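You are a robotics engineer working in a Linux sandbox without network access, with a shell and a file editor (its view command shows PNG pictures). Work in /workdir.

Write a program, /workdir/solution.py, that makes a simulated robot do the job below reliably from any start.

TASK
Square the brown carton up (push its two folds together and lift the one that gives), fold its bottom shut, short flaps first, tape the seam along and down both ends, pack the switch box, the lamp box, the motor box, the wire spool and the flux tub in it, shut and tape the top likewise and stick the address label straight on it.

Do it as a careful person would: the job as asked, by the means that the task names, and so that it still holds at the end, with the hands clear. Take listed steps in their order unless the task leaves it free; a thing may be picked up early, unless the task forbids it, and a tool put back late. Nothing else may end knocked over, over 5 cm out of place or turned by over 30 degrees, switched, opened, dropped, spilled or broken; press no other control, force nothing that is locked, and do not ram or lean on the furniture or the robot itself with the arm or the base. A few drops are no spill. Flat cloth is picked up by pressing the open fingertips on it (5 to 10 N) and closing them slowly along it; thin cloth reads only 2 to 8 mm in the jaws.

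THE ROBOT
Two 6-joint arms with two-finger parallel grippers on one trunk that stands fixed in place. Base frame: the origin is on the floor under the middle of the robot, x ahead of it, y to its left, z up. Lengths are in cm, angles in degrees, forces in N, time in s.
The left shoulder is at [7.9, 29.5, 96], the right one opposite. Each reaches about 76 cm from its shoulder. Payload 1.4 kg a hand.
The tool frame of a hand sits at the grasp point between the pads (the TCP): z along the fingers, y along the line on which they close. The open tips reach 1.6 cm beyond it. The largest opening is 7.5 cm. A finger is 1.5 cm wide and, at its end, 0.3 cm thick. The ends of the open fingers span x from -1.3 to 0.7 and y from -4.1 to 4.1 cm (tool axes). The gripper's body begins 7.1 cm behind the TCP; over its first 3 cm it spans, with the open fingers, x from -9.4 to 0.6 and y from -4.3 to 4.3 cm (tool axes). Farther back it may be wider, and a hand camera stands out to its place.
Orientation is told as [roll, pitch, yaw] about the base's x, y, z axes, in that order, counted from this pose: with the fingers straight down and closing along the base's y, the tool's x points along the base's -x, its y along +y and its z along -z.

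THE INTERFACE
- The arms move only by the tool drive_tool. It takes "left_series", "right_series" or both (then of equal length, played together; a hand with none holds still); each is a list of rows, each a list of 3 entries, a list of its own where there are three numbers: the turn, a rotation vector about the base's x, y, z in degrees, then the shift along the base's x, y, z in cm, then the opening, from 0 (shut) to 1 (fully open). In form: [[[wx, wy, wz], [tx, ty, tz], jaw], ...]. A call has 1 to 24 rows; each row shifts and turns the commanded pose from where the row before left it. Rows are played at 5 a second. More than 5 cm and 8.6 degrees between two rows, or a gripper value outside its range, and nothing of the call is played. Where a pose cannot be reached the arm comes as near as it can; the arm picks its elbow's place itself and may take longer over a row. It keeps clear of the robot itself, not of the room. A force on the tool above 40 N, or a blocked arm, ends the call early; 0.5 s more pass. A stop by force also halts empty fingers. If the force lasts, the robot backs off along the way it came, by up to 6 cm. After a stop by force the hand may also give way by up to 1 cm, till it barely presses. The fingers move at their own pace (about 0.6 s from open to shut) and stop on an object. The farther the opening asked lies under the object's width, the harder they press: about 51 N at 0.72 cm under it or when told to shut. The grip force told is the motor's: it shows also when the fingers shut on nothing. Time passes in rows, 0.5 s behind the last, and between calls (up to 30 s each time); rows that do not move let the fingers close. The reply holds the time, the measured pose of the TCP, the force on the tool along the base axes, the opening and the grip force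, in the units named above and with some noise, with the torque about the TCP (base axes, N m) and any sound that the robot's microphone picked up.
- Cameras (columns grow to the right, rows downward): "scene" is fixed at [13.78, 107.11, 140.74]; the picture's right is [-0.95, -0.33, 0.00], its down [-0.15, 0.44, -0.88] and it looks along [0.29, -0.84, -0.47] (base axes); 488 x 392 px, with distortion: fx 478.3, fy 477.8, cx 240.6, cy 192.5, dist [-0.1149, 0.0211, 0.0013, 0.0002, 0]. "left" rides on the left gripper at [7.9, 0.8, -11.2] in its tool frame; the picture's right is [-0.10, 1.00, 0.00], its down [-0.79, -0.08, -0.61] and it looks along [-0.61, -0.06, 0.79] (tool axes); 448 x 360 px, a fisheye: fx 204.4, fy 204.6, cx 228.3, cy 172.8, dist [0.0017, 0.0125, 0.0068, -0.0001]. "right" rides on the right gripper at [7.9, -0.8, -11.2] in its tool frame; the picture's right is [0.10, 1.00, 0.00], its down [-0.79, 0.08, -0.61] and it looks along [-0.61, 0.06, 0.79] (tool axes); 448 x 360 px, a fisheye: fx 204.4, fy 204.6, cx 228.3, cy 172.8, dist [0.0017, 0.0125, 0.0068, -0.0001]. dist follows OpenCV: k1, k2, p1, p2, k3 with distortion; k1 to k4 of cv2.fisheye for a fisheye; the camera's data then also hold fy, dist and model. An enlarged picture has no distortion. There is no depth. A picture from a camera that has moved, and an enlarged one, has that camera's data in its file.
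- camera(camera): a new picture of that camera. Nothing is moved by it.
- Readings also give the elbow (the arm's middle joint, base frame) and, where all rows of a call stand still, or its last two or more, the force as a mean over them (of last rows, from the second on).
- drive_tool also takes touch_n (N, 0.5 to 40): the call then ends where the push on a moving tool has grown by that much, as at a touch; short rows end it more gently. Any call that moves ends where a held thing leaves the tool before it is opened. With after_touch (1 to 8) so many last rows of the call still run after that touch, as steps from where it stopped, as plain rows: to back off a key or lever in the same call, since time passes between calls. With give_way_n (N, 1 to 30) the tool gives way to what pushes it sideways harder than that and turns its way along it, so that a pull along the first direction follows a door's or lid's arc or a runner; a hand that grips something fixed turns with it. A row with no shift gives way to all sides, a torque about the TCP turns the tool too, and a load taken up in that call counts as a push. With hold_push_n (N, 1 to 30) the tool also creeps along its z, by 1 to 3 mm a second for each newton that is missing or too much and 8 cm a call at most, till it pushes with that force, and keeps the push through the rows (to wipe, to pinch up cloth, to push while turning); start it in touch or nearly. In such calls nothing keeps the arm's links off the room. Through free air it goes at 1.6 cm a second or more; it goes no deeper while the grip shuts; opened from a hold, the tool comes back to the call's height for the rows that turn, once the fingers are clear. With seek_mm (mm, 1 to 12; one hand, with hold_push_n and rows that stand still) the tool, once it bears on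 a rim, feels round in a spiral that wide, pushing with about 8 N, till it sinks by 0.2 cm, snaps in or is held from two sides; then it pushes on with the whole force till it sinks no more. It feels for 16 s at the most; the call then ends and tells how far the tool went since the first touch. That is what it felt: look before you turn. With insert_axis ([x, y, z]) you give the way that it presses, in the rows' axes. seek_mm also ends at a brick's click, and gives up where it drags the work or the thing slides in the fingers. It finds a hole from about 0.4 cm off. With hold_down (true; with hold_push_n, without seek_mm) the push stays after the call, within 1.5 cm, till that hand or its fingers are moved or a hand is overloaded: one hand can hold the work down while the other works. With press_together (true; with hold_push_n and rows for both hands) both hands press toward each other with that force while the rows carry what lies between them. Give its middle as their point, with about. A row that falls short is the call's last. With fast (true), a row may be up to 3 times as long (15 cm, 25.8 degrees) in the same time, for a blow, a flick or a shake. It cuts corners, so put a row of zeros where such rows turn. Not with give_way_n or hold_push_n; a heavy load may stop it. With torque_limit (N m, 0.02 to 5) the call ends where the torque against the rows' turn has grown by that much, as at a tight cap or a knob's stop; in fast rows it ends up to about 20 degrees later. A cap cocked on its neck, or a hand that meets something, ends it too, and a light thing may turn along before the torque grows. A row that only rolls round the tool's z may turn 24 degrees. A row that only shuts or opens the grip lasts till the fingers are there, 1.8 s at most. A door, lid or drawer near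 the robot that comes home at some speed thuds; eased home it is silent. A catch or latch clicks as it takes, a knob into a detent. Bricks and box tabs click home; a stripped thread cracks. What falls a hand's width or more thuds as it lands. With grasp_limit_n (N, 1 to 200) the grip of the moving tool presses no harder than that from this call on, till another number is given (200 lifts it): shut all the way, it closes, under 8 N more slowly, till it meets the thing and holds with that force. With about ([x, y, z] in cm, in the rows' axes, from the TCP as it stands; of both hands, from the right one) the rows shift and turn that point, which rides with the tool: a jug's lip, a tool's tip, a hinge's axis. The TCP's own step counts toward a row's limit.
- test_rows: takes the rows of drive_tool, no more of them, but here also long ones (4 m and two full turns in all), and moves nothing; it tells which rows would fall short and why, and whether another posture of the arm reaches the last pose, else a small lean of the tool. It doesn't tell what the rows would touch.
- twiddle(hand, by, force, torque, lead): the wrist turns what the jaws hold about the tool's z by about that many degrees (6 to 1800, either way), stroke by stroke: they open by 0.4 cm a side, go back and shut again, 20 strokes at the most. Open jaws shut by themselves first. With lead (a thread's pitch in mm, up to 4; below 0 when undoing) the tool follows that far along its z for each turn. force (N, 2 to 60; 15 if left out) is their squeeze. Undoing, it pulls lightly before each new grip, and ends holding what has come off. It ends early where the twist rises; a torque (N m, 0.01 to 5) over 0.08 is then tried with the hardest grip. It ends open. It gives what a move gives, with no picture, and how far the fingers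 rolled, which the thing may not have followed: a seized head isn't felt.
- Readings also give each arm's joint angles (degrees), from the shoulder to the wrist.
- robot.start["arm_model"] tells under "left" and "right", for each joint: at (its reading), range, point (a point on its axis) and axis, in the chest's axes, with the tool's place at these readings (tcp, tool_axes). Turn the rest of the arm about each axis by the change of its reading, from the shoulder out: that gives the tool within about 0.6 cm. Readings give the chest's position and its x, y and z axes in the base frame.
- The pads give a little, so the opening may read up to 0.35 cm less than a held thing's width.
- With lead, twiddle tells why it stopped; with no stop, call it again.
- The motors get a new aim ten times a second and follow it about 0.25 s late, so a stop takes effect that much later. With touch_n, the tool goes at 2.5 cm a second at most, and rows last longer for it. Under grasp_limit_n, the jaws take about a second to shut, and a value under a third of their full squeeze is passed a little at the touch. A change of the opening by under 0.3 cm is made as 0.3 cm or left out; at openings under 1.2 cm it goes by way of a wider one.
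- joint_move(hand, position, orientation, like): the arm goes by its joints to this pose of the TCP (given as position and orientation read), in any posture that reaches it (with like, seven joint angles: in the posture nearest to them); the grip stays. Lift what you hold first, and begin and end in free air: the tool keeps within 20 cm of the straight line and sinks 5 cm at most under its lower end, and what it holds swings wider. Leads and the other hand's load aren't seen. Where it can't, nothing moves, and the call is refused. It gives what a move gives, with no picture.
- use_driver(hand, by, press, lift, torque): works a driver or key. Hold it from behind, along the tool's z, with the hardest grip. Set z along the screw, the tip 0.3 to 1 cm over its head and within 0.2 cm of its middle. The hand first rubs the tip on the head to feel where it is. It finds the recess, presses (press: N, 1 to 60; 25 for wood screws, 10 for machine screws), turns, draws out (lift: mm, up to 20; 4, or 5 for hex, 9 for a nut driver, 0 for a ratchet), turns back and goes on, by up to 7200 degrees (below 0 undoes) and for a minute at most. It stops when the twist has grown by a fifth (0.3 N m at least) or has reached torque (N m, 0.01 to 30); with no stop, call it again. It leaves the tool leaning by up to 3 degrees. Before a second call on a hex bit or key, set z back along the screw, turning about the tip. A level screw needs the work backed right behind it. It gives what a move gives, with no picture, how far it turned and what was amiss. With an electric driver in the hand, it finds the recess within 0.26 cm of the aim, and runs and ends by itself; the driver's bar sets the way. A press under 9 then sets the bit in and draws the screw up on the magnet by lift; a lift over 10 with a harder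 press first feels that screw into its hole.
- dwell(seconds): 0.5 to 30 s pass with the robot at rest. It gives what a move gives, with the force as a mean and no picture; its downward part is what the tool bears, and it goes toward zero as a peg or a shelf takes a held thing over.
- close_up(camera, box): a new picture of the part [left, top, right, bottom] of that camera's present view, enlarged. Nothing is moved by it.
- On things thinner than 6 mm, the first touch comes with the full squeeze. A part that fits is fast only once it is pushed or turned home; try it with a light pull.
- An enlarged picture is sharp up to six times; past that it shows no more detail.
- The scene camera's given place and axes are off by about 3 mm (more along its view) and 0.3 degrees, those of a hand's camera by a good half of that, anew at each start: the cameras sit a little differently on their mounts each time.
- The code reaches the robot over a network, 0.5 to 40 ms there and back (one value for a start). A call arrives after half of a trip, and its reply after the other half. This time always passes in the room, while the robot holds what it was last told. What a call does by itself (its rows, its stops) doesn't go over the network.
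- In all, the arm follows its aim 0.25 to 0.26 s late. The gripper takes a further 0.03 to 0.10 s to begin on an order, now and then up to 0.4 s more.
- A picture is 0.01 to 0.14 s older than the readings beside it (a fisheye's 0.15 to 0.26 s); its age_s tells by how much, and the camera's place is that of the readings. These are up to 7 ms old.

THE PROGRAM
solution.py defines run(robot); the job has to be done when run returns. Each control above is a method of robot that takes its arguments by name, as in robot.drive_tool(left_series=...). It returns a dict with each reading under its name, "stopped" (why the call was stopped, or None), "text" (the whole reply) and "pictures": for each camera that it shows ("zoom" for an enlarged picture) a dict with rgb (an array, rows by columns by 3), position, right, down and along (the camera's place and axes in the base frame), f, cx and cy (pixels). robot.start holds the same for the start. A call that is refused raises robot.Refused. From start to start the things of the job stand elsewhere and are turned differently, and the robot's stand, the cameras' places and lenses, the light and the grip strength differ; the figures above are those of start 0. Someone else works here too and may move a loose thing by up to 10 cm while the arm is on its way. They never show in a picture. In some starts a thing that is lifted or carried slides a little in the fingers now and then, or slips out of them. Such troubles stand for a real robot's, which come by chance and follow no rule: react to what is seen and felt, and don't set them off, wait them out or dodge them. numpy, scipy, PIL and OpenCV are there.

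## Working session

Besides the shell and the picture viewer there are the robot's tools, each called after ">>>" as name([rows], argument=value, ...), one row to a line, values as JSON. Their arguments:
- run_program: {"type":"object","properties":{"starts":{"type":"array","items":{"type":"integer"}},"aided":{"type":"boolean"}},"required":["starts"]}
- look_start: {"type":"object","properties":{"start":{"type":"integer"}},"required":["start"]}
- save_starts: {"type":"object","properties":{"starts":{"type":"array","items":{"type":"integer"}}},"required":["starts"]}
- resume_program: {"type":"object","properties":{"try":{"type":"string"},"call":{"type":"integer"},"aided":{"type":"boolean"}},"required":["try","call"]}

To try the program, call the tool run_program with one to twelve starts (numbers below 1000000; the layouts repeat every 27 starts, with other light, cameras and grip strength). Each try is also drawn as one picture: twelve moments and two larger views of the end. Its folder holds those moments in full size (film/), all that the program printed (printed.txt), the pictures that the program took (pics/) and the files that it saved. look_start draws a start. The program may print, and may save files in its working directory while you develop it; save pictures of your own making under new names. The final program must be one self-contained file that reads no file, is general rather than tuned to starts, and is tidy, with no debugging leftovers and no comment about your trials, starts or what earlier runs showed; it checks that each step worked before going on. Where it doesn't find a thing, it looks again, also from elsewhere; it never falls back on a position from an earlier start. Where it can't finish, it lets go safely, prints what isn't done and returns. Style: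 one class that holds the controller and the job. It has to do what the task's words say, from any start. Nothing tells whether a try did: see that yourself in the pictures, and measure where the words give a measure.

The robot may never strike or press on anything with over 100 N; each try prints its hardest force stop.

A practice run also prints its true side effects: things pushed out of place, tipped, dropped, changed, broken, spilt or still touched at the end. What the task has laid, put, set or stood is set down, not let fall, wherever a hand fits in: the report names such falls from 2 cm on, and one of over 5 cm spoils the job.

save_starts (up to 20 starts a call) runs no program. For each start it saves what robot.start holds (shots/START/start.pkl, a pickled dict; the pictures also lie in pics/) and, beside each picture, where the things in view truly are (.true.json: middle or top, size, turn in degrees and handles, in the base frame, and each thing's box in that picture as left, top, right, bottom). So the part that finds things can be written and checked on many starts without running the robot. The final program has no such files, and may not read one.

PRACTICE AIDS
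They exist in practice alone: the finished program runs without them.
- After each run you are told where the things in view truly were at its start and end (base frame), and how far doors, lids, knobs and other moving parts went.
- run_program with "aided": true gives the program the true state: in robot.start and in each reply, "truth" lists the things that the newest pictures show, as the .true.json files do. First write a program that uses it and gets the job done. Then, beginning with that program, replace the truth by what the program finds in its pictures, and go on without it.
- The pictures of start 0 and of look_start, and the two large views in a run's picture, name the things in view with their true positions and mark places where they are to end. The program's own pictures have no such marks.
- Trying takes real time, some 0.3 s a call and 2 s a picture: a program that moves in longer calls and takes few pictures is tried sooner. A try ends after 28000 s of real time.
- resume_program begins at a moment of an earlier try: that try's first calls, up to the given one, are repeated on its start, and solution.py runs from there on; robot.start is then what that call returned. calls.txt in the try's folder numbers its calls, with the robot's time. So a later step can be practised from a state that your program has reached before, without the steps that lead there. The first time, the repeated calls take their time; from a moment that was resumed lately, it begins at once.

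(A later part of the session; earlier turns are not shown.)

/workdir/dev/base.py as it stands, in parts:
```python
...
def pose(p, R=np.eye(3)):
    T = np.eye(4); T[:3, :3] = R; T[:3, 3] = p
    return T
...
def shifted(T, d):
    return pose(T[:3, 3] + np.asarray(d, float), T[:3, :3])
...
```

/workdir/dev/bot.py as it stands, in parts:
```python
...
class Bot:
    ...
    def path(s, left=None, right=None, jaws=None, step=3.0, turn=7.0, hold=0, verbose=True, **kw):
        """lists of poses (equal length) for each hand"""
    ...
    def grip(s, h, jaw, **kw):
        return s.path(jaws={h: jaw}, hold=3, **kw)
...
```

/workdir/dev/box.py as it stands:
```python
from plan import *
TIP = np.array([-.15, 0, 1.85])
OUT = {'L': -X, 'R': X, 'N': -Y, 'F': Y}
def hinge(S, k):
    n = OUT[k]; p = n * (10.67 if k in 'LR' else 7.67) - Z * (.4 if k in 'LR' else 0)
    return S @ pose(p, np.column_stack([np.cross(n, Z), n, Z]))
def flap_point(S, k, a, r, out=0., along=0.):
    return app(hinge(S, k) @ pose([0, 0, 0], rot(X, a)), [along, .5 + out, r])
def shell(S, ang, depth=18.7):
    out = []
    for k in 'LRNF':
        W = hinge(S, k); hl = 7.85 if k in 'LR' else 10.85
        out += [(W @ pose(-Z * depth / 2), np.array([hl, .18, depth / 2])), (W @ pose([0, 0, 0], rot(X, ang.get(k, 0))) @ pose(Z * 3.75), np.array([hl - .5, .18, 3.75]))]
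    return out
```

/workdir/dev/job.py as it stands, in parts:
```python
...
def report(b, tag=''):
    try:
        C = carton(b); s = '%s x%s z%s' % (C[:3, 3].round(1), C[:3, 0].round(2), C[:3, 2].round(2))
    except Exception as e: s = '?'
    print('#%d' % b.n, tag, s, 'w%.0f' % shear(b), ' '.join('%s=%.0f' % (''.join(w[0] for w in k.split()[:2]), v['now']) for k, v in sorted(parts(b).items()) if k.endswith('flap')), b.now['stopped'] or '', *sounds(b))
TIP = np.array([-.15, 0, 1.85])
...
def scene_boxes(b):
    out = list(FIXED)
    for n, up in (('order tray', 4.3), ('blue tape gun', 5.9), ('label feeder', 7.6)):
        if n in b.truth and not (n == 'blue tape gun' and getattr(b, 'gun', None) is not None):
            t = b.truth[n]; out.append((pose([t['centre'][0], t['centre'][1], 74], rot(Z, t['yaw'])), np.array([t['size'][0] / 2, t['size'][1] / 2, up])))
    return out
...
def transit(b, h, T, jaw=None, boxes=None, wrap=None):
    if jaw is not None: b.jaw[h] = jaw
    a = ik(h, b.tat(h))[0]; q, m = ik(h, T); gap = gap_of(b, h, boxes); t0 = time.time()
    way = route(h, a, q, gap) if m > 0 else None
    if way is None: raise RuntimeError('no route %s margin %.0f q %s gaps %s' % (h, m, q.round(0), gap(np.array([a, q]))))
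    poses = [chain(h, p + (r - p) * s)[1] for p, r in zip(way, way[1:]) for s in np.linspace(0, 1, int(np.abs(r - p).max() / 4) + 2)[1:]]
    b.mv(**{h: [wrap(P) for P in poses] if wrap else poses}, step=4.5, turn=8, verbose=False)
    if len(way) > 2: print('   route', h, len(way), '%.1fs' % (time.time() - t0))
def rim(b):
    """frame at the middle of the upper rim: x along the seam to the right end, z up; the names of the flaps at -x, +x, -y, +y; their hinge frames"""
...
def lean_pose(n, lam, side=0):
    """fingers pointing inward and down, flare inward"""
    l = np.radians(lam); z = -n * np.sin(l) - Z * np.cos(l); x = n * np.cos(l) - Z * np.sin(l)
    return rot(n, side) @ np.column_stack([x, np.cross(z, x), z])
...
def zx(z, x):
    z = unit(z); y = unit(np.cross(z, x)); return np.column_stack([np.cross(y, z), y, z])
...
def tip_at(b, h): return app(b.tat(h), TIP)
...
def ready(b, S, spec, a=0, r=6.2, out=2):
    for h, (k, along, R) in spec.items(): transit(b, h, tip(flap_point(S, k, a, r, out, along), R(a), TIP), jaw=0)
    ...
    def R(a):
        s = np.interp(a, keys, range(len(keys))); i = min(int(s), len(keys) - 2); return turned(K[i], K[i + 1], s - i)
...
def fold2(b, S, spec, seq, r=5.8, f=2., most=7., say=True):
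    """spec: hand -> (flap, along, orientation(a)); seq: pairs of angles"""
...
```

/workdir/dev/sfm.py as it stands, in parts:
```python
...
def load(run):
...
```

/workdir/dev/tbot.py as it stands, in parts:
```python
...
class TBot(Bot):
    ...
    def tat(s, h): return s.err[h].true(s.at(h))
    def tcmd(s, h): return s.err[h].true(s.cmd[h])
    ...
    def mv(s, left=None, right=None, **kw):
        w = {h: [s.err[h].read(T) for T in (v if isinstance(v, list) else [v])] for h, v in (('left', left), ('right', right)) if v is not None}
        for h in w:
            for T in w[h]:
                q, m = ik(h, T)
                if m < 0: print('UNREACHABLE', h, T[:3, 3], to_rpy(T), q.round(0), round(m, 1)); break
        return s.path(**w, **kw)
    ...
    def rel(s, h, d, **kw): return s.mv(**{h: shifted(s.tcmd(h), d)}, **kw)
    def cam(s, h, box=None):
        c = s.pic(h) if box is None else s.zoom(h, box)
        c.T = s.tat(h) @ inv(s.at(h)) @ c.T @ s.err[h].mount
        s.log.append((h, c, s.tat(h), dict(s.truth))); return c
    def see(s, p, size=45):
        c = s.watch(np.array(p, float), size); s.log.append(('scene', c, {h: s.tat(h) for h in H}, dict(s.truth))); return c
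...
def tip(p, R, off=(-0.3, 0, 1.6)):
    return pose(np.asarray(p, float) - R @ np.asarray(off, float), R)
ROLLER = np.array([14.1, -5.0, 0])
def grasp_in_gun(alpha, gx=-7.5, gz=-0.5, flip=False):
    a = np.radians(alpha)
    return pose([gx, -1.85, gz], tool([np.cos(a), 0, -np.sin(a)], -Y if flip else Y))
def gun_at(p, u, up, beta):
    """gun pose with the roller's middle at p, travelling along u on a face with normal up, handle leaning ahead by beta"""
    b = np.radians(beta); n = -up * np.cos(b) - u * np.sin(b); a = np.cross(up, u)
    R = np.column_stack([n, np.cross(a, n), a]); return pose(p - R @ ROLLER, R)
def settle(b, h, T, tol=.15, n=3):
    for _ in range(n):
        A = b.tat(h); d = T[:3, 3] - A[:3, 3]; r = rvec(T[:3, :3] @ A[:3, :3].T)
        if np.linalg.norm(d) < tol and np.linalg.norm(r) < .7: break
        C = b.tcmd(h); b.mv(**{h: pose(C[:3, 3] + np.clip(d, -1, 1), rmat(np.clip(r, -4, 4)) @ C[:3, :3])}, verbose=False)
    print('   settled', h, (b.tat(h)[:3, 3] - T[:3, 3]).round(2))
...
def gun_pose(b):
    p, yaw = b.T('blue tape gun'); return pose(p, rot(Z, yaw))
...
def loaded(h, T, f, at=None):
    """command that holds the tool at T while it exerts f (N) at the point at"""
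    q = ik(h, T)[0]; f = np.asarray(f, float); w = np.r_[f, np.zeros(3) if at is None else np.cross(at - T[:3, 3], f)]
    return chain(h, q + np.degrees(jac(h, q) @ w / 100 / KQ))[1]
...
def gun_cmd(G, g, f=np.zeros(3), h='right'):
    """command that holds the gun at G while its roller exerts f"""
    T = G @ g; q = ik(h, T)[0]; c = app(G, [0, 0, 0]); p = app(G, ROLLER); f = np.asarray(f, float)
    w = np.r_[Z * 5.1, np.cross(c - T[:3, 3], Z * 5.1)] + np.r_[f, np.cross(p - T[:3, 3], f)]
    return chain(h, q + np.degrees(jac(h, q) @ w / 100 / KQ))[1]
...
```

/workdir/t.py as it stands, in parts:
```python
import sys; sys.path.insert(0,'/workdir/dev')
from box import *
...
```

>>> resume_program(try="041_start1", call=79, aided=true)

```text
start 1: the program ran to its end; ended at 153 s after 22 calls; force stops 0; side effects: parcel goods was pushed out of place; parcel gun was pushed out of place; picture: runs/044_start1/film.png
truly, at the start (base frame, cm): brown carton middle [52.3, 15.6, 74.2], turned -91.0 degrees; switch box middle [48.6, 40.3, 75.6], turned -82.0 degrees; brown carton inside top [47.3, 15.6, 81.8], turned -91.0 degrees; lamp box middle [56.7, 44.7, 75.7], turned 7.0 degrees; motor box middle [56.8, 37.1, 76.1], turned 2.0 degrees; wire spool middle [40.8, 43.7, 75.8], turned 95.0 degrees; flux tub middle [41.6, 35.7, 76.3], turned -85.0 degrees; address label middle [60.3, -36.1, 81.5], turned -87.0 degrees; brown carton back bottom flap middle [42.8, 0.7, 75.1], turned to 0.0 degrees (shut 90.0, open 0.0); brown carton front bottom flap middle [42.9, 15.7, 74.2], turned to 0.0 degrees (shut 90.0, open 0.0); brown carton left bottom flap middle [43.3, 18.7, 74.8], turned to 0.0 degrees (shut 90.0, open 0.0); brown carton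 back wall middle [52.1, 0.6, 75.1], turned to 178.0 degrees (shut 90.0, open 0.0); brown carton left wall middle [52.3, 18.6, 74.8], turned to 2.0 degrees (shut 90.0, open 0.0); order tray middle [49.1, 40.3, 74.6], turned -85.0 degrees; blue tape gun middle [51.7, -18.1, 76.9], turned 11.0 degrees; brown carton back top flap middle [61.5, 0.5, 75.1], turned to 0.0 degrees (shut 90.0, open 0.0)
truly, at the end (base frame, cm): brown carton middle [39.3, -2.2, 87.1], turned -43.0 degrees; switch box middle [48.7, 51.7, 75.6], turned -81.0 degrees; lamp box middle [56.6, 58.8, 75.7], turned 5.0 degrees; motor box middle [56.1, 54.8, 76.1], turned 3.0 degrees; wire spool middle [40.9, 54.9, 75.8], turned 96.0 degrees; flux tub middle [41.7, 47.5, 76.3], turned -73.0 degrees; brown carton left bottom flap middle [39.7, 7.7, 92.5], turned to 87.6 degrees (shut 90.0, open 0.0); brown carton right bottom flap middle [49.9, -1.5, 92.2], turned to 91.2 degrees (shut 90.0, open 0.0); brown carton front bottom flap middle [39.3, -2.3, 96.5], turned to -1.4 degrees (shut 90.0, open 0.0); brown carton right wall middle [52.6, -4.2, 87.1], turned to 87.4 degrees (shut 90.0, open 0.0); brown carton back bottom flap middle [50.5, 8.8, 96.5], turned to -5.2 degrees (shut 90.0, open 0.0); brown carton left wall middle [37.0, 10.5, 87.1], turned to 87.4 degrees (shut 90.0, open 0.0); brown carton back wall middle [50.3, 8.5, 87.1], turned to 92.6 degrees (shut 90.0, open 0.0); brown carton right top flap middle [52.6, -4.2, 78.2], turned to 0.0 degrees (shut 90.0, open 0.0); brown carton left top flap middle [37.0, 10.5, 78.2], turned to 0.0 degrees (shut 90.0, open 0.0); brown carton front top flap middle [39.3, -2.2, 77.8], turned to 0.1 degrees (shut 90.0, open 0.0)
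truly, parts that move: brown carton back bottom flap turns from 90 (shut) to 0 (open) degrees: 0 at the start, -5.3 to 0 on the way, -5.2 at the end; brown carton front bottom flap turns from 90 (shut) to 0 (open) degrees: 0 at the start, -3.3 to 0 on the way, -1.4 at the end; brown carton left bottom flap turns from 90 (shut) to 0 (open) degrees: 0 at the start, 0 to 155.9 on the way, 87.6 at the end; brown carton back wall turns from 90 (shut) to 0 (open) degrees: 178 at the start, 86.7 to 178 on the way, 92.6 at the end; brown carton left wall turns from 90 (shut) to 0 (open) degrees: 2 at the start, 2 to 93.3 on the way, 87.4 at the end; brown carton back top flap turns from 90 (shut) to 0 (open) degrees: 0 at the start, 0 to 0 on the way, 0 at the end; brown carton right bottom flap turns from 90 (shut) to 0 (open) degrees: 0.3 at the start, 0.3 to 163.9 on the way, 91.2 at the end; brown carton right wall turns from 90 (shut) to 0 (open) degrees: 93.3 at the start, 84 to 93.3 on the way, 87.4 at the end
1] x[ 0.72 -0.7   0.  ] z[-0. -0. -1.] w88 bb=-5 fb=-2 ft=1 lb=95 lt=0 rb=103 rt=0 
         l e[-0.1  0.1  0.1] f[-0.1 -4.2  1.1] r e[-0.3  0.8 -0.3] f[-0.5 -4.8  0.4]
#10 fold (115, 115) [45.   2.5 87.1] x[ 0.72 -0.69  0.  ] z[-0. -0. -1.] w88 bb=-5 fb=-2 ft=0 lb=115 lt=0 rb=120 rt=0 
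         l e[0.2 0.2 0. ] f[ 0.2 -3.9  1.2] r e[-0.2  0.4 -0.1] f[-0.8 -4.1  0.3]
#11 fold (115, 135) [45.   2.5 87.1] x[ 0.72 -0.69 -0.  ] z[-0. -0. -1.] w87 bb=-5 fb=-2 ft=0 lb=116 lt=0 rb=142 rt=0 
         l e[ 0.   0.2 -0.1] f[ 0.2 -3.5  1.1] r e[-0.2  0.3 -0.1] f[-1.1 -3.6  0.2]
#12 fold (115, 150) [45.4  2.4 87.1] x[ 0.73 -0.68  0.  ] z[-0. -0. -1.] w87 bb=-5 fb=-1 ft=0 lb=117 lt=0 rb=154 rt=0 
         l e[-0.   0.2 -0.1] f[ 0.2 -3.2  0.9] r e[0.2 0.3 0.1] f[-0.7 -3.1  0.4]
#13 fold (115, 162) [45.5  2.4 87.1] x[ 0.73 -0.68  0.  ] z[-0. -0. -1.] w87 bb=-5 fb=-1 ft=0 lb=117 lt=0 rb=164 rt=0 
         l e[-0.   0.1 -0.1] f[ 0.1 -3.   0.7] r e[ 0.2  0.1 -0. ] f[-0.4 -3.1  0.3]
#14 fold (115, 162) [45.5  2.4 87.1] x[ 0.73 -0.68 -0.  ] z[-0. -0. -1.] w87 bb=-5 fb=-1 ft=0 lb=117 lt=0 rb=164 rt=0 
         l e[ 0.   0.1 -0.1] f[ 0.1 -2.8  0.5] r e[0.1 0.  0. ] f[-0.2 -3.   0.3]
#15 fold (115, 120) [45.5  2.4 87.1] x[ 0.73 -0.68 -0.  ] z[-0. -0. -1.] w87 bb=-5 fb=-1 ft=0 lb=117 lt=0 rb=130 rt=0 
         l e[ 0.   0.1 -0.1] f[ 0.1 -2.7  0.3] r e[-0.1  0.9  0. ] f[-0.4 -1.5  0.4]
#16 fold (135, 120) [45.5  2.4 87.1] x[ 0.73 -0.68 -0.  ] z[-0. -0. -1.] w87 bb=-5 fb=-1 ft=0 lb=131 lt=0 rb=125 rt=0 
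         l e[ 0.  -0.5  0. ] f[ 0.2 -3.5  0.3] r e[-0.   0.4 -0.1] f[-0.5 -0.8  0.2]
#17 fold (150, 120) [44.8  3.1 87.1] x[ 0.73 -0.68  0.  ] z[-0. -0. -1.] w87 bb=-5 fb=-1 ft=0 lb=145 lt=0 rb=124 rt=0 
         l e[0.1 0.2 0.3] f[ 0.3 -3.2  0.8] r e[ 0.1 -0.3 -0.1] f[-0.3 -1.3  0. ]
#18 fold (162, 120) [44.8  3.1 87.1] x[ 0.73 -0.68  0.  ] z[-0. -0. -1.] w87 bb=-5 fb=-1 ft=0 lb=155 lt=0 rb=125 rt=0 
         l e[-0.1  0.1  0.2] f[ 0.1 -3.   1.2] r e[ 0.  -0.2 -0.1] f[-0.3 -1.6 -0.1]
#19 fold (162, 120) [44.8  3.1 87.1] x[ 0.73 -0.68  0.  ] z[-0. -0. -1.] w87 bb=-5 fb=-1 ft=0 lb=156 lt=0 rb=125 rt=0 
         l e[-0.1  0.2  0.1] f[ 0.  -2.7  1.4] r e[ 0.  -0.2 -0.1] f[-0.2 -1.8 -0.3]
#20 fold (120, 115) [44.7  3.2 87.1] x[ 0.73 -0.68 -0.  ] z[-0. -0. -1.] w87 bb=-5 fb=-1 ft=0 lb=125 lt=0 rb=124 rt=0 
         l e[0.  0.9 0.1] f[ 0.1 -1.3  1.5] r e[0.1 0.2 0. ] f[-0.1 -1.5 -0.3]
#22 off [44.8  3.1 87.1] x[ 0.73 -0.69  0.  ] z[-0. -0. -1.] w87 bb=-5 fb=-1 ft=0 lb=88 lt=0 rb=91 rt=0
```

```bash
cd /workdir; cat > solution.py <<'EOF'
import sys; sys.path.insert(0,'/workdir/dev')
from job import *
def run(robot):
    b=TBot(robot,1); b.see([42,4,86],70); report(b); b.jaw['right']=0; b.jaw['left']=0
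    S,F=rim(b); R=S[:3,:3]
    spec={'left':('F',-2,lambda a:R@zx([.6,-.45,-.62],[-.7,-.1,-.6])),
          'right':('N',-1,lambda a:R@zx([.2,.7,-.7],[-.3,-.6,-.7]))}
    ready(b,S,spec)
    fold2(b,S,spec,[(a,a) for a in (0,10,22,36,50,65,80,92,98,98)],r=6,most=9)
    b.see(S[:3,3],45)
    fold2(b,S,spec,[(96,96),(60,60),(30,30)],f=0,say=False)
    b.mv(**{h:shifted(b.tcmd(h),-spec[h][2](0)[:,2]*5) for h in H},verbose=False); b.see(S[:3,3],45); report(b,'off')
EOF
tail -1 runs/044_start1/calls.txt
```

```text
101 153.4 s close_up
```

>>> resume_program(try="044_start1", call=101, aided=true)

```text
start 1: the program ran to its end; ended at 183 s after 19 calls; force stops 0; side effects: parcel goods was pushed out of place; parcel gun was pushed out of place; picture: runs/045_start1/film.png
truly, at the start (base frame, cm): brown carton middle [52.3, 15.6, 74.2], turned -91.0 degrees; switch box middle [48.6, 40.3, 75.6], turned -82.0 degrees; brown carton inside top [47.3, 15.6, 81.8], turned -91.0 degrees; lamp box middle [56.7, 44.7, 75.7], turned 7.0 degrees; motor box middle [56.8, 37.1, 76.1], turned 2.0 degrees; wire spool middle [40.8, 43.7, 75.8], turned 95.0 degrees; flux tub middle [41.6, 35.7, 76.3], turned -85.0 degrees; address label middle [60.3, -36.1, 81.5], turned -87.0 degrees; brown carton back bottom flap middle [42.8, 0.7, 75.1], turned to 0.0 degrees (shut 90.0, open 0.0); brown carton front bottom flap middle [42.9, 15.7, 74.2], turned to 0.0 degrees (shut 90.0, open 0.0); brown carton left bottom flap middle [43.3, 18.7, 74.8], turned to 0.0 degrees (shut 90.0, open 0.0); brown carton back wall middle [52.1, 0.6, 75.1], turned to 178.0 degrees (shut 90.0, open 0.0); brown carton left wall middle [52.3, 18.6, 74.8], turned to 2.0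 degrees (shut 90.0, open 0.0); order tray middle [49.1, 40.3, 74.6], turned -85.0 degrees; blue tape gun middle [51.7, -18.1, 76.9], turned 11.0 degrees; brown carton back top flap middle [61.5, 0.5, 75.1], turned to 0.0 degrees (shut 90.0, open 0.0)
truly, at the end (base frame, cm): brown carton middle [41.6, -3.7, 87.1], turned -32.0 degrees; switch box middle [48.7, 51.7, 75.6], turned -81.0 degrees; lamp box middle [56.6, 58.8, 75.7], turned 5.0 degrees; motor box middle [56.1, 54.8, 76.1], turned 3.0 degrees; wire spool middle [40.9, 54.9, 75.8], turned 96.0 degrees; flux tub middle [41.7, 47.5, 76.3], turned -73.0 degrees; address label middle [60.3, -36.1, 81.5], turned -87.0 degrees; brown carton front bottom flap middle [43.2, -1.2, 95.1], turned to 50.7 degrees (shut 90.0, open 0.0); brown carton back bottom flap middle [48.1, 6.8, 95.1], turned to 50.7 degrees (shut 90.0, open 0.0); brown carton left bottom flap middle [39.8, 6.5, 92.5], turned to 87.6 degrees (shut 90.0, open 0.0); brown carton back wall middle [49.7, 9.4, 87.1], turned to 89.9 degrees (shut 90.0, open 0.0); brown carton right bottom flap middle [51.5, -0.8, 92.2], turned to 91.1 degrees (shut 90.0, open 0.0); brown carton left wall middle [36.6, 8.5, 87.1], turned to 90.1 degrees (shut 90.0, open 0.0); brown carton back top flap middle [49.7, 9.3, 77.8], turned to 1.0 degrees (shut 90.0, open 0.0); brown carton front top flap middle [41.7, -3.7, 77.8], turned to 0.6 degrees (shut 90.0, open 0.0); brown carton left top flap middle [36.6, 8.5, 78.2], turned to 0.0 degrees (shut 90.0, open 0.0)
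truly, parts that move: brown carton back bottom flap turns from 90 (shut) to 0 (open) degrees: 0 at the start, -5.3 to 90.3 on the way, 50.7 at the end; brown carton front bottom flap turns from 90 (shut) to 0 (open) degrees: 0 at the start, -3.3 to 90.3 on the way, 50.7 at the end; brown carton left bottom flap turns from 90 (shut) to 0 (open) degrees: 0 at the start, 0 to 155.9 on the way, 87.6 at the end; brown carton back wall turns from 90 (shut) to 0 (open) degrees: 178 at the start, 86.7 to 178 on the way, 89.9 at the end; brown carton left wall turns from 90 (shut) to 0 (open) degrees: 2 at the start, 2 to 93.3 on the way, 90.1 at the end; brown carton back top flap turns from 90 (shut) to 0 (open) degrees: 0 at the start, 0 to 1.2 on the way, 1 at the end; brown carton right bottom flap turns from 90 (shut) to 0 (open) degrees: 0.3 at the start, 0.3 to 163.9 on the way, 91.1 at the end; brown carton right wall turns from 90 (shut) to 0 (open) degrees: 93.3 at the start, 84 to 93.3 on the way, 90.1 at the end
#2  [44.8  3.1 87.1] x[ 0.73 -0.69  0.  ] z[-0. -0. -1.] w87 bb=-5 fb=-1 ft=0 lb=88 lt=0 rb=91 rt=0 
   route left 3 5.4s
   route right 4 9.8s
#6 fold (10, 10) [45.5  2.5 87.1] x[ 0.82 -0.57 -0.  ] z[-0.  0. -1.] w87 bb=1 bt=1 fb=6 ft=0 lb=88 lt=0 rb=91 
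         l e[0.3 0.  0.1] f[ 0.4 -2.   0.1] r e[-0.  -0.1 -0.2] f[-0.  -2.1 -0.3]
#7 fold (22, 22) [45.6  2.6 87.1] x[ 0.83 -0.57 -0.  ] z[-0.  0. -1.] w87 bb=8 bt=1 fb=9 ft=0 lb=88 lt=0 rb=91 
         l e[ 0.1 -0.6  0.2] f[ 0.6 -2.9  0.4] r e[ 0.2 -0.6  1. ] f[ 0.3 -3.2  1.3]
#8 fold (36, 36) [46.   2.6 87.1] x[ 0.85 -0.53 -0.  ] z[-0.  0. -1.] w88 bb=15 bt=1 fb=20 ft=0 lb=88 lt=0 rb=91 
         l e[-0.  -1.4  0.5] f[ 0.6 -5.1  1.2] r e[ 0.3 -0.7  0.3] f[ 0.8 -4.3  1.7]
#9 fold (50, 50) [46.1  2.7 87.1] x[ 0.85 -0.53 -0.  ] z[-0.  0. -1.] w87 bb=39 bt=1 fb=35 ft=0 lb=88 lt=0 rb=91 
         l e[-0.3 -0.5  0.2] f[ 0.1 -5.9  1.5] r e[ 0.  -0.5 -0.1] f[ 0.8 -5.1  1.6]
#10 fold (65, 65) [46.   2.7 87.1] x[ 0.85 -0.53 -0.  ] z[-0.  0. -1.] w87 bb=57 bt=1 fb=51 ft=-0 lb=89 lt=0 rb=91 
         l e[-0.5 -0.4  0.2] f[-0.7 -6.5  1.8] r e[-0.1 -0.7 -0.2] f[ 0.6 -6.2  1.3]
#11 fold (80, 80) [45.8  2.8 87.1] x[ 0.85 -0.53 -0.  ] z[-0.  0. -1.] w89 bb=77 bt=1 fb=72 ft=0 lb=89 lt=0 rb=91 
         l e[-0.1  0.1  0. ] f[-0.9 -6.4  1.9] r e[-0.3 -0.5 -0.1] f[ 0.1 -6.9  1.1]
#12 fold (92, 92) [45.6  2.8 87.1] x[ 0.85 -0.53 -0.  ] z[-0.  0. -1.] w91 bb=90 bt=0 fb=90 ft=1 lb=90 lt=0 rb=91 
         l e[ 0.7  0.1 -0.8] f[ 0.3 -6.3  0.6] r e[-0.2 -0.1 -0. ] f[-0.2 -7.1  1.1]
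#13 fold (98, 98) [45.6  2.8 87.1] x[ 0.85 -0.53 -0.  ] z[-0.  0. -1.] w91 bb=90 bt=0 fb=90 ft=1 lb=90 lt=0 rb=91 
         l e[ 0.2 -0.5 -0.3] f[ 0.6 -7.1  0.1] r e[-0.  -0.7 -0.2] f[-0.2 -8.3  0.8]
#14 fold (98, 98) [45.6  2.8 87.1] x[ 0.85 -0.53 -0.  ] z[-0.  0. -1.] w91 bb=90 bt=0 fb=90 ft=1 lb=90 lt=0 rb=91 
         l e[ 0.1 -0.4 -0.1] f[ 0.8 -7.8 -0.1] r e[ 0.  -0.7 -0.1] f[-0.2 -9.   0.6]
#19 off [45.7  2.9 87.1] x[ 0.85 -0.53 -0.  ] z[-0.  0. -1.] w90 bb=51 bt=1 fb=51 ft=1 lb=88 lt=0 rb=91
```

```bash
cd /workdir; ls runs; cat runs/010_start12/solution.py; cat runs/010_start12/printed.txt | cut -c1-170; grep -o 'blue tape gun[^;]*' runs/045_start1/printed.txt | head -2
```

```text
003_start1
004_start1
005_start2
006_start1
007_start1
007_start12
008_start1
009_start1
010_start1
010_start12
011_start1
012_start1
013_start1
014_start1
015_start1
016_start1
017_start1
018_start1
019_start1
020_start1
021_start1
022_start1
023_start1
024_start1
025_start1
026_start1
027_start1
028_start1
029_start12
030_start12
031_start1
032_start1
033_start1
034_start1
035_start1
036_start1
037_start1
038_start1
039_start1
040_start1
041_start1
042_start1
043_start1
044_start1
045_start1
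import sys; sys.path.insert(0,'/workdir/dev')
from tbot import *
def run(robot):
    st=int(os.getcwd().split('start')[-1]); b=TBot(robot,st)
    if st==1:
        RL=rpy(0,-10,0); RR=rpy(15,-25,20)
        b.sw(left=tip([52,21,82],RL),right=tip([52,0,82],RR),jaws={'left':0,'right':0},verbose=False)
        b.mv(left=tip([52,21,73.5],RL),right=tip([52,0,73.5],RR),step=1.5)
        b.mv(left=tip([39,23,73.5],RL),right=tip([39,2,73.5],RR),step=1); b.carton()
        b.mv(left=tip([39,23,80],RL),right=tip([39,2,80],RR),verbose=False); b.see([42,8,76],50); b.carton()
        p,yaw=b.T('brown carton'); x=p[0]; y=p[1]
        RL=rpy(-15,-10,0); RR=rpy(30,-15,10)
        b.mv(left=tip([x,y+11.5,80],RL),right=tip([x,y-27,80],RR),verbose=False)
        b.mv(left=tip([x,y+11.5,73.5],RL),right=tip([x,y-27,73.5],RR),step=1)
        b.mv(left=tip([x,y+10,73.5],RL),right=tip([x,y-24,73.8],RR),step=.5); b.carton(); b.cam('right')
        for th in (6,12,20,30,45,60,90,120):
            t=np.radians(th); RL=rpy(-15-max(0,th-45)*.45,-10,0); RR=rpy(30+th*.1,-15-th*.15,10); r=13.3
            b.mv(left=tip([x,y+10,73.7],RL),right=tip([x,y-10.5-r*np.cos(t),74.+r*np.sin(t)],RR),step=.7); b.carton()
            if th in (20,60,120): b.see([x,8,80],50)
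        b.rel('right',[0,-6,6],step=1); b.carton(); b.rel('right',[0,-12,0],verbose=False);b.carton()
        b.take(robot.dwell(seconds=5)); b.see([x,8,80],50);b.carton()
    else:
        G=gun_pose(b); g=grasp_in_gun(80,-7.5); T=G@g
        b.sw(right=shifted(T,[0,0,10]),jaws={'right':.7},verbose=False); b.mv(right=T,step=1.5); settle(b,'right',T)
        b.grip('right',0); b.rel('right',[0,0,8],step=1,hold=2); b.cam('right'); print(b.truth['blue tape gun'],b.now['right_mean force'],b.now['right_wrist_torque'])
        G2=pose([40,-30,76.9],rot(Z,-75)); T=G2@g
        b.mv(right=shifted(T,[0,0,8]),verbose=False); b.mv(right=T,step=1); b.grip('right',.7); b.rel('right',[0,0,10],verbose=False); b.cam('right'); print(b.truth['blue tape gun'])
        G=gun_pose(b); g=grasp_in_gun(75,-6,flip=True); T=G@g
        b.sw(right=shifted(T,[0,0,10]),verbose=False); b.mv(right=T,step=1.5); settle(b,'right',T); g=inv(G)@b.tat('right')
        b.grip('right',0); b.rel('right',[0,0,12],step=1,hold=2); b.cam('right'); print(b.truth['blue tape gun'])
        u=rot(Z,150)@X; p0=np.array([56,-2,76.5])
        b.sw(left=look_pose('left',np.array([52,32,88.]),[48,3,77]),verbose=False)
        b.sw(right=gun_at(p0+Z*10,u,Z,35)@g); b.mv(right=gun_at(p0+Z*2,u,Z,35)@g,step=1.5); zoom_on(b,'left',p0+Z*8,35)
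        print(b.truth['blue tape gun'], (b.tat('right')@inv(g))[:3,3])
        b.mv(right=gun_at(p0-Z*1.5,u,Z,35)@g,step=.5); b.see(p0+Z*5,30)
        b.mv(right=gun_at(p0-Z*1.5+u*12,u,Z,35)@g,step=.6); b.carton(); zoom_on(b,'left',p0+u*8+Z*3,25)
        b.mv(right=gun_at(p0+Z*3+u*16,u,Z,35)@g,step=.6); b.carton(); zoom_on(b,'left',p0+u*10+Z*3,25)
    b.save()
#2 t4  r [ 41.6 -18.8  76.7] [  0. -10.   1.] e [0.1 0.1 0.3] [ 0. -0. -0.] F [-0.1  0.1  1.2] w 5.3 
   settled right [-0.14  0.05 -0.02]
#4 t7  r [ 41.4 -18.9  76.4] [  0. -10.   1.] e [0.1 0.1 0.3] [ 0. -0.  0.] F [-2.6  0.   0.9] w 2.18 
#5 t9  r [ 39.6 -19.5  82.9] [-1. -5.  1.] e [-1.7 -0.6 -1.3] [-1.  4.  0.] F [ 0.  -0.2 -5.7] w 2.18 
{'name': 'blue tape gun', 'centre': [47.0, -17.5, 82.6], 'size': [30.7, 12.5, 5.8], 'yaw': 1.0, 'tilt': 5, 'foot_top_z': [78.2, 87.0], 'handles': [[37.7, -19.5, 83.5]]} [
#8 t14  r [ 35.9 -23.8  76.7] [ -1. -12. -75.] e [-0.4 -0.6  0.2] [-2.  0. -0.] F [-0.2  1.3  3. ] w 2.18 
#9 t16  r [ 35.9 -23.8  76.7] [ -1. -12. -75.] e [-0.4 -0.6  0.3] [-2.  0.  0.] F [-0.9  0.   0.4] w 5.27 
{'name': 'blue tape gun', 'centre': [39.4, -30.6, 76.9], 'size': [30.7, 12.5, 5.8], 'yaw': -75.0, 'tilt': 0, 'foot_top_z': [74.0, 79.8], 'handles': [[35.2, -22.0, 76.9]]}
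#14 t29  r [ 36.1 -25.4  76.7] [ -0.  15. 105.] e [ 0.1 -0.1  0.3] [ 0. -0. -0.] F [-1.5 -0.4  2.6] w 5.27 
   settled right [-0.05 -0.   -0.07]
#17 t32  r [ 36.1 -25.2  76.3] [  0.  15. 105.] e [-0.1 -0.   0. ] [0. 0. 0.] F [ 0.1 -0.1 -0.6] w 2.18 
#18 t35  r [ 35.5 -24.7  87.1] [  2.  12. 106.] e [-0.7  0.5 -1.2] [2. 2. 0.] F [-0.8  0.6 -4.3] w 2.18 
{'name': 'blue tape gun', 'centre': [38.8, -30.0, 87.2], 'size': [30.7, 12.5, 5.8], 'yaw': -75.0, 'tilt': 3, 'foot_top_z': [83.4, 91.1], 'handles': [[34.6, -21.5, 87.8]]}
#21 t44  r [47.3  2.3 99.9] [-54. -53. 112.] e [-1.2 -0.7 -4.9] [-4.  8. -0.] F [ 5.6  4.6 -4.2] w 2.18 
#22 t46  r [48.   2.7 95.1] [-62. -53. 119.] e [-0.5 -0.3 -1.6] [-1.  4. -0.] F [0.6 0.5 0.6] w 2.18 
{'name': 'blue tape gun', 'centre': [51.5, -0.3, 90.9], 'size': [30.7, 12.5, 5.8], 'yaw': -35.0, 'tilt': 86, 'foot_top_z': [74.5, 107.4], 'handles': [[46.2, 3.2, 97.9]]} 
#25 t48  r [48.8  3.1 94.4] [-72. -52. 126.] e [0.3 0.1 1.1] [ 1. -1. -0.] F [-2.1  0.5  1.9] w 2.18 
#27 t53  r [38.9  8.8 94.3] [-73. -50. 128.] e [ 0.8 -0.2  1. ] [ 0. -3. -0.] F [2.3 0.9 0.7] w 2.18 
   carton [48.1, 15.9, 74.5] -91.0 2 bbf=0 bw=178 fbf=-0 ftf=0 lbf=0 ltf=0 lw=2
#30 t55  r [34.2 10.1 95.1] [-62. -51. 119.] e [-0.5 -0.9 -2.6] [-4.  3.  0.] F [-0.8 -2.7 -3.7] w 2.18 
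   carton [48.1, 15.9, 74.2] -91.0 0 bbf=0 bw=178 fbf=0 ftf=0 lbf=0 ltf=0 lw=2
```

View /workdir/runs/010_start12/film.png

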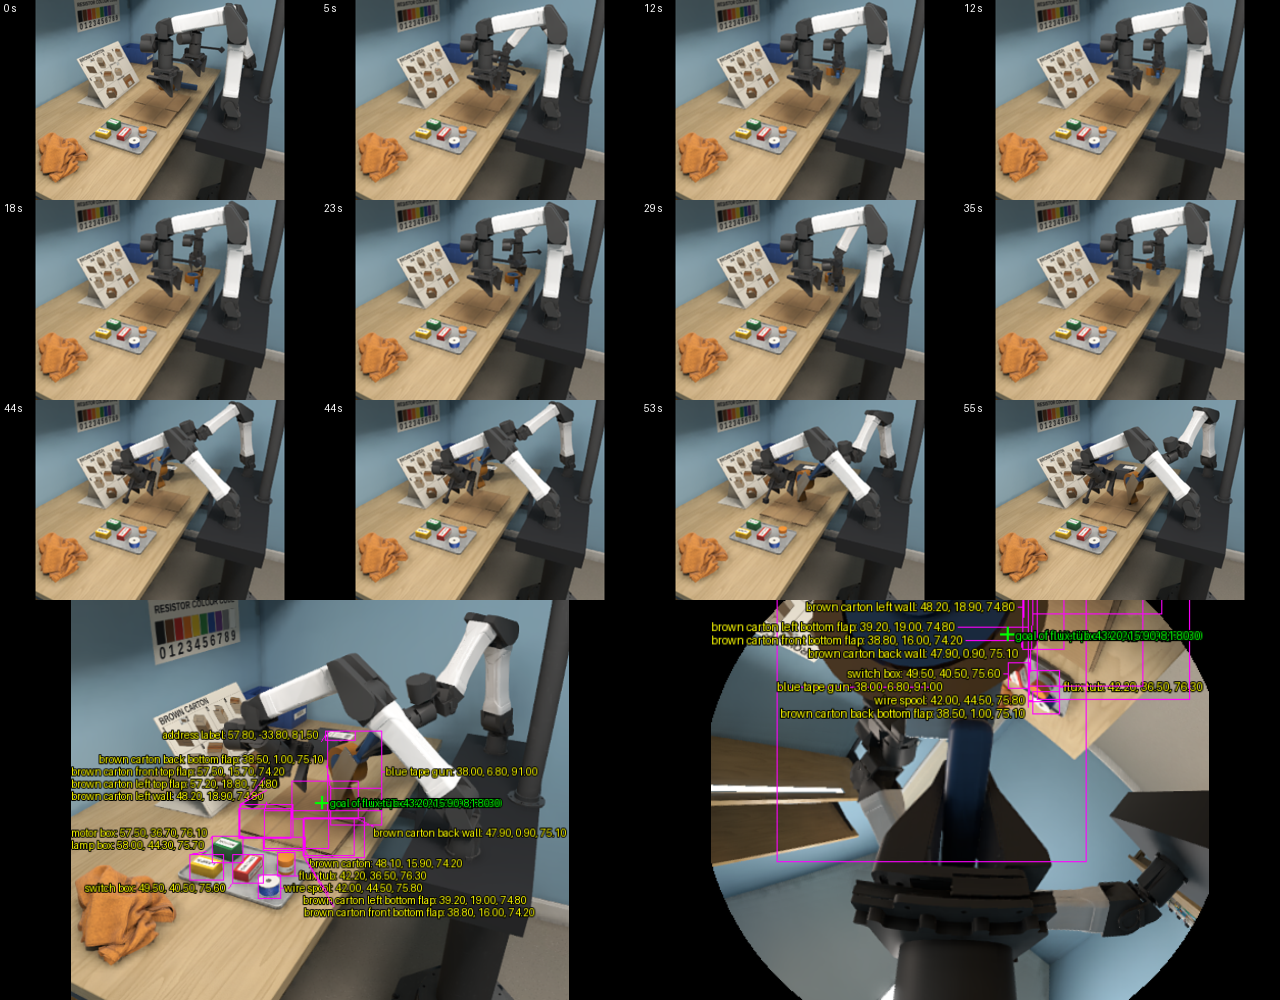

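```bash
cd /workdir; cat >> dev/job.py <<'EOF'
def take_gun(b, g):
    G = gun_pose(b); T = G @ g
    transit(b, 'right', shifted(T, [0, 0, 8]), jaw=.7); b.mv(right=T, step=1.5, verbose=False); settle(b, 'right', T)
    b.grip('right', 0, verbose=False); b.gun = inv(G) @ b.tat('right')
    b.mv(right=gun_cmd(shifted(G, [0, 0, 7]), b.gun), step=1.5, verbose=False)
def put_gun(b, G):
    g = b.gun; b.mv(right=gun_cmd(shifted(G, [0, 0, 7]), g), verbose=False); b.mv(right=G @ g, step=1, verbose=False); b.grip('right', .7, verbose=False); b.gun = None; b.rel('right', [0, 0, 8], verbose=False)
EOF
cat > solution.py <<'EOF'
import sys; sys.path.insert(0,'/workdir/dev')
from job import *
def run(robot):
    b=TBot(robot,1); b.see([42,4,86],70); report(b); b.jaw['right']=0; b.jaw['left']=0
    transit(b,'right',pose([36,-30,94],rpy(0,-10,0))); b.cam('right'); print(b.truth['blue tape gun'], b.truth.get('label feeder'))
    take_gun(b,grasp_in_gun(80,-7.5)); put_gun(b,pose([39,-30,76.9],rot(Z,-75))); b.cam('right')
    take_gun(b,grasp_in_gun(85,-6,flip=True)); b.cam('right'); print(b.truth['blue tape gun'], (b.tat('right')@inv(b.gun))[:3,3]); pickle.dump(b.gun,open('/workdir/gun1.pkl','wb'))
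EOF
tail -1 runs/045_start1/calls.txt
```

```text
120 183.0 s close_up
```

>>> resume_program(try="045_start1", call=120, aided=true)

```text
start 1: the program ran to its end; ended at 218 s after 22 calls; force stops 0; side effects: parcel goods was pushed out of place; parcel gun is still touched; picture: runs/046_start1/film.png
truly, at the start (base frame, cm): brown carton middle [52.3, 15.6, 74.2], turned -91.0 degrees; switch box middle [48.6, 40.3, 75.6], turned -82.0 degrees; brown carton inside top [47.3, 15.6, 81.8], turned -91.0 degrees; lamp box middle [56.7, 44.7, 75.7], turned 7.0 degrees; motor box middle [56.8, 37.1, 76.1], turned 2.0 degrees; wire spool middle [40.8, 43.7, 75.8], turned 95.0 degrees; flux tub middle [41.6, 35.7, 76.3], turned -85.0 degrees; address label middle [60.3, -36.1, 81.5], turned -87.0 degrees; brown carton back bottom flap middle [42.8, 0.7, 75.1], turned to 0.0 degrees (shut 90.0, open 0.0); brown carton front bottom flap middle [42.9, 15.7, 74.2], turned to 0.0 degrees (shut 90.0, open 0.0); brown carton left bottom flap middle [43.3, 18.7, 74.8], turned to 0.0 degrees (shut 90.0, open 0.0); brown carton back wall middle [52.1, 0.6, 75.1], turned to 178.0 degrees (shut 90.0, open 0.0); brown carton left wall middle [52.3, 18.6, 74.8], turned to 2.0 degrees (shut 90.0, open 0.0); order tray middle [49.1, 40.3, 74.6], turned -85.0 degrees; blue tape gun middle [51.7, -18.1, 76.9], turned 11.0 degrees; brown carton back top flap middle [61.5, 0.5, 75.1], turned to 0.0 degrees (shut 90.0, open 0.0)
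truly, at the end (base frame, cm): brown carton middle [41.6, -3.7, 87.1], turned -32.0 degrees; switch box middle [48.7, 51.7, 75.6], turned -81.0 degrees; brown carton inside top [45.7, 2.8, 92.1], turned -32.0 degrees; lamp box middle [56.6, 58.8, 75.7], turned 5.0 degrees; motor box middle [56.1, 54.8, 76.1], turned 3.0 degrees; wire spool middle [40.9, 54.9, 75.8], turned 96.0 degrees; flux tub middle [41.7, 47.5, 76.3], turned -73.0 degrees; blue tape gun middle [37.8, -30.7, 83.7], turned -75.0 degrees; brown carton back bottom flap middle [48.1, 6.8, 95.1], turned to 50.7 degrees (shut 90.0, open 0.0); brown carton left bottom flap middle [39.8, 6.5, 92.5], turned to 87.6 degrees (shut 90.0, open 0.0); brown carton back wall middle [49.7, 9.4, 87.1], turned to 89.9 degrees (shut 90.0, open 0.0); brown carton front bottom flap middle [43.2, -1.2, 95.1], turned to 50.7 degrees (shut 90.0, open 0.0); brown carton left wall middle [36.6, 8.5, 87.1], turned to 90.1 degrees (shut 90.0, open 0.0); brown carton right bottom flap middle [51.5, -0.8, 92.2], turned to 91.1 degrees (shut 90.0, open 0.0); brown carton front top flap middle [41.7, -3.7, 77.8], turned to 0.6 degrees (shut 90.0, open 0.0); brown carton right wall middle [54.7, -2.8, 87.1], turned to 90.1 degrees (shut 90.0, open 0.0)
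truly, parts that move: brown carton back bottom flap turns from 90 (shut) to 0 (open) degrees: 0 at the start, -5.2 to 90.3 on the way, 50.7 at the end; brown carton front bottom flap turns from 90 (shut) to 0 (open) degrees: 0 at the start, -1.4 to 90.3 on the way, 50.7 at the end; brown carton left bottom flap turns from 90 (shut) to 0 (open) degrees: 0 at the start, 0 to 90.3 on the way, 87.6 at the end; brown carton back wall turns from 90 (shut) to 0 (open) degrees: 178 at the start, 89.3 to 178 on the way, 89.9 at the end; brown carton left wall turns from 90 (shut) to 0 (open) degrees: 2 at the start, 2 to 90.7 on the way, 90.1 at the end; brown carton back top flap turns from 90 (shut) to 0 (open) degrees: 0 at the start, 0 to 1.2 on the way, 1 at the end; brown carton right bottom flap turns from 90 (shut) to 0 (open) degrees: 91.2 at the start, 91.1 to 91.2 on the way, 91.1 at the end; brown carton right wall turns from 90 (shut) to 0 (open) degrees: 87.4 at the start, 87.4 to 90.7 on the way, 90.1 at the end
#2  [45.6  2.8 87.1] x[ 0.85 -0.53  0.  ] z[-0. -0. -1.] w90 bb=51 bt=1 fb=51 ft=1 lb=88 rb=91 
{'name': 'blue tape gun', 'centre': [52.4, -27.1, 76.9], 'size': [30.7, 12.5, 5.8], 'yaw': 14.0, 'tilt': 0, 'foot_top_z': [74.0, 79.8], 'handles': [[43.8, -31.1, 76.9]]} None
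   settled right [-0.07 -0.06  0.01]
   route right 3 14.7s
   settled right [-0.    0.01  0.  ]
{'name': 'blue tape gun', 'centre': [37.8, -30.7, 83.7], 'size': [30.7, 12.5, 5.8], 'yaw': -75.0, 'tilt': 0, 'foot_top_z': [80.7, 86.7], 'handles': [[33.7, -22.1, 83.7]]} [ 38.02 -30.58  83.78]
```

```bash
cd /workdir; cat >> dev/job.py <<'EOF'
def tape_way(S, down=5.5, b0=-25, b1=58, half=10.85, top=.2):
    """roller places, the face normal and the lean along the seam, from the right end to the left"""
    out = []; e = S[:3, 0]; P = lambda x, z: app(S, [x, 0, z + top])
    for z in np.linspace(-down, 0, 4): out.append((P(half + 1.2, z), e, b0))
    for a in (30, 60): t = np.radians(a); out.append((P(half + 1.2 * np.cos(t), 1.2 * np.sin(t)), e * np.cos(t) + Z * np.sin(t), b0))
    for x in np.linspace(half, -half, 12): out.append((P(x, 1.2), Z, np.interp(-x, [-6, half - 1], [b0, b1])))
    for a in (30, 60): t = np.radians(a); out.append((P(-half - 1.2 * np.sin(t), 1.2 * np.cos(t)), -e * np.sin(t) + Z * np.cos(t), b1))
    for z in np.linspace(0, -down, 4): out.append((P(-half - 1.2, z), -e, b1))
    return out
EOF
cat > t.py <<'EOF'
import sys; sys.path.insert(0,'/workdir/dev')
from job import *
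g=pickle.load(open('gun1.pkl','rb')); print(g)
for cx,cy,yaw,z in ((45.7,2.8,-32,92.7),(42,2,-45,92.7),(42,-2,-45,92.7),(42,2,-60,92.7),(42,2,-45,85.5),(45,6,-45,85.5)):
    S=pose([cx,cy,z],rot(Z,yaw)); W=tape_way(S); Q=[ik('right',gun_at(p,-S[:3,0],Z,be)@g) for p,n,be in W]
    print(cx,cy,yaw,z,[round(m) for q,m in Q[::2]],round(Q[-1][1])); print('    ',Q[0][0].round(),Q[5][0].round(),Q[17][0].round(),Q[-1][0].round(), app(gun_at(W[-1][0],-S[:3,0],Z,W[-1][2]),[-15.3,-1.85,0]))
EOF
python3 t.py
```

```text
[[ 1.   -0.    0.09 -6.01]
 [-0.   -1.    0.   -1.76]
 [ 0.09 -0.   -1.   -0.45]
 [ 0.    0.    0.    1.  ]]
45.7 2.8 -32 92.7 [20, 15, 11, 13, 24, 43, 62, 59, 54, 51, 49, 40] 36
     [  6.  47.  64. -14.  36.  19.] [ 7. 45. 53. -0. 37. 19.] [ 82.   9. 121. -37. 119. -57.] [ 84.  19. 126. -52. 120. -57.] [ 15.75  21.51 105.65]
42 2 -45 92.7 [45, 45, 45, 46, 50, 65, 63, 63, 46, 42, 41, 41] 41
     [  3.  24. 103. -30.  47.  21.] [  4.  19.  94. -17.  47.  21.] [ 86.  23. 103. -32. 136. -55.] [ 87.  31. 107. -44. 137. -55.] [ 17.03  26.97 105.65]
42 -2 -45 92.7 [39, 39, 39, 40, 44, 59, 58, 56, 47, 42, 42, 42] 39
     [ -2.  24. 103. -29.  41.  20.] [ -1.  19.  94. -16.  42.  20.] [ 86.  15. 114. -35. 135. -56.] [ 87.  24. 118. -49. 136. -55.] [ 17.03  22.97 105.65]
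42 2 -60 92.7 [51, 57, 59, 61, 57, 59, 65, 46, 34, 25, 25, 29] 31
     [  3.   8. 124. -37.  61.  23.] [  4.   2. 114. -21.  62.  23.] [ 82.  41.  73. -20. 147. -54.] [ 83.  48.  77. -30. 147. -54.] [ 24.34  32.58 105.65]
42 2 -45 85.5 [43, 45, 45, 46, 50, 54, 49, 52, 43, 42, 40, 33] 30
     [  3.  32. 109. -45.  47.  21.] [  4.  24. 105. -32.  47.  21.] [ 86.  30. 110. -46. 136. -55.] [ 87.  41. 110. -58. 137. -55.] [17.03 26.97 98.45]
45 6 -45 85.5 [47, 49, 48, 50, 55, 59, 60, 55, 48, 45, 45, 40] 37
     [  8.  38.  99. -41.  51.  21.] [  9.  31.  94. -29.  52.  21.] [ 83.  38.  97. -41. 132. -56.] [ 84.  48.  97. -51. 133. -56.] [20.03 30.97 98.45]
```

```bash
cd /workdir; cat >> dev/job.py <<'EOF'
def hold_pose(S, x, z, lam=35): return tip(app(S, [x, 0, z]), lean_pose(-S[:3, 0], lam), TIP)
def hold_down(b, S, x=-7.5, f=13):
    transit(b, 'left', hold_pose(S, x, 7.5), jaw=.8)
    for z, w, ff in ((4.3, .8, 0), (2.5, .65, f * .4), (1, .5, f * .8), (.2, .42, f), (.2, .42, f)):
        T = hold_pose(S, x, z); b.mv(left=loaded('left', T, -Z * ff, app(T, TIP)), jaws={'left': w}, step=1, verbose=False); report(b, 'hold'); print('     ', app(inv(S), tip_at(b, 'left')), b.F('left'))
def roller_at(b): return app(b.tat('right') @ inv(b.gun), ROLLER)
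EOF
cat > solution.py <<'EOF'
import sys; sys.path.insert(0,'/workdir/dev')
from job import *
def run(robot):
    b=TBot(robot,1); b.see([42,4,86],70); report(b); b.jaw['right']=0; b.jaw['left']=0; b.gun=g=pickle.load(open('/workdir/gun1.pkl','rb'))
    S,F=rim(b); W=tape_way(S); u=-S[:3,0]
    hold_down(b,S)
    p,n,be=W[0]
    transit(b,'right',gun_at(p+n*3,u,Z,be)@g,wrap=lambda P: gun_cmd(P@inv(g),g))
    def go(k,f,gap=0):
        p,n,be=W[k]; b.mv(right=gun_cmd(gun_at(p+n*gap,u,Z,be),g,-n*f),step=.8,verbose=False); report(b,'tape %d'%k); print('     ',app(inv(S),roller_at(b)),app(inv(S),p),b.F('right'))
    go(0,0,1); go(0,3); b.cam('right'); b.see(S[:3,3]+Z*3,45); print([k for k in b.truth if 'carton' not in k])
    for k in range(1,6): go(k,3)
    for k in range(6,9): go(k,5)
    b.cam('right'); b.cam('left'); b.see(S[:3,3]+Z*3,45); print([k for k in b.truth if 'carton' not in k])
EOF
tail -1 runs/046_start1/calls.txt
```

```text
142 218.2 s camera
```

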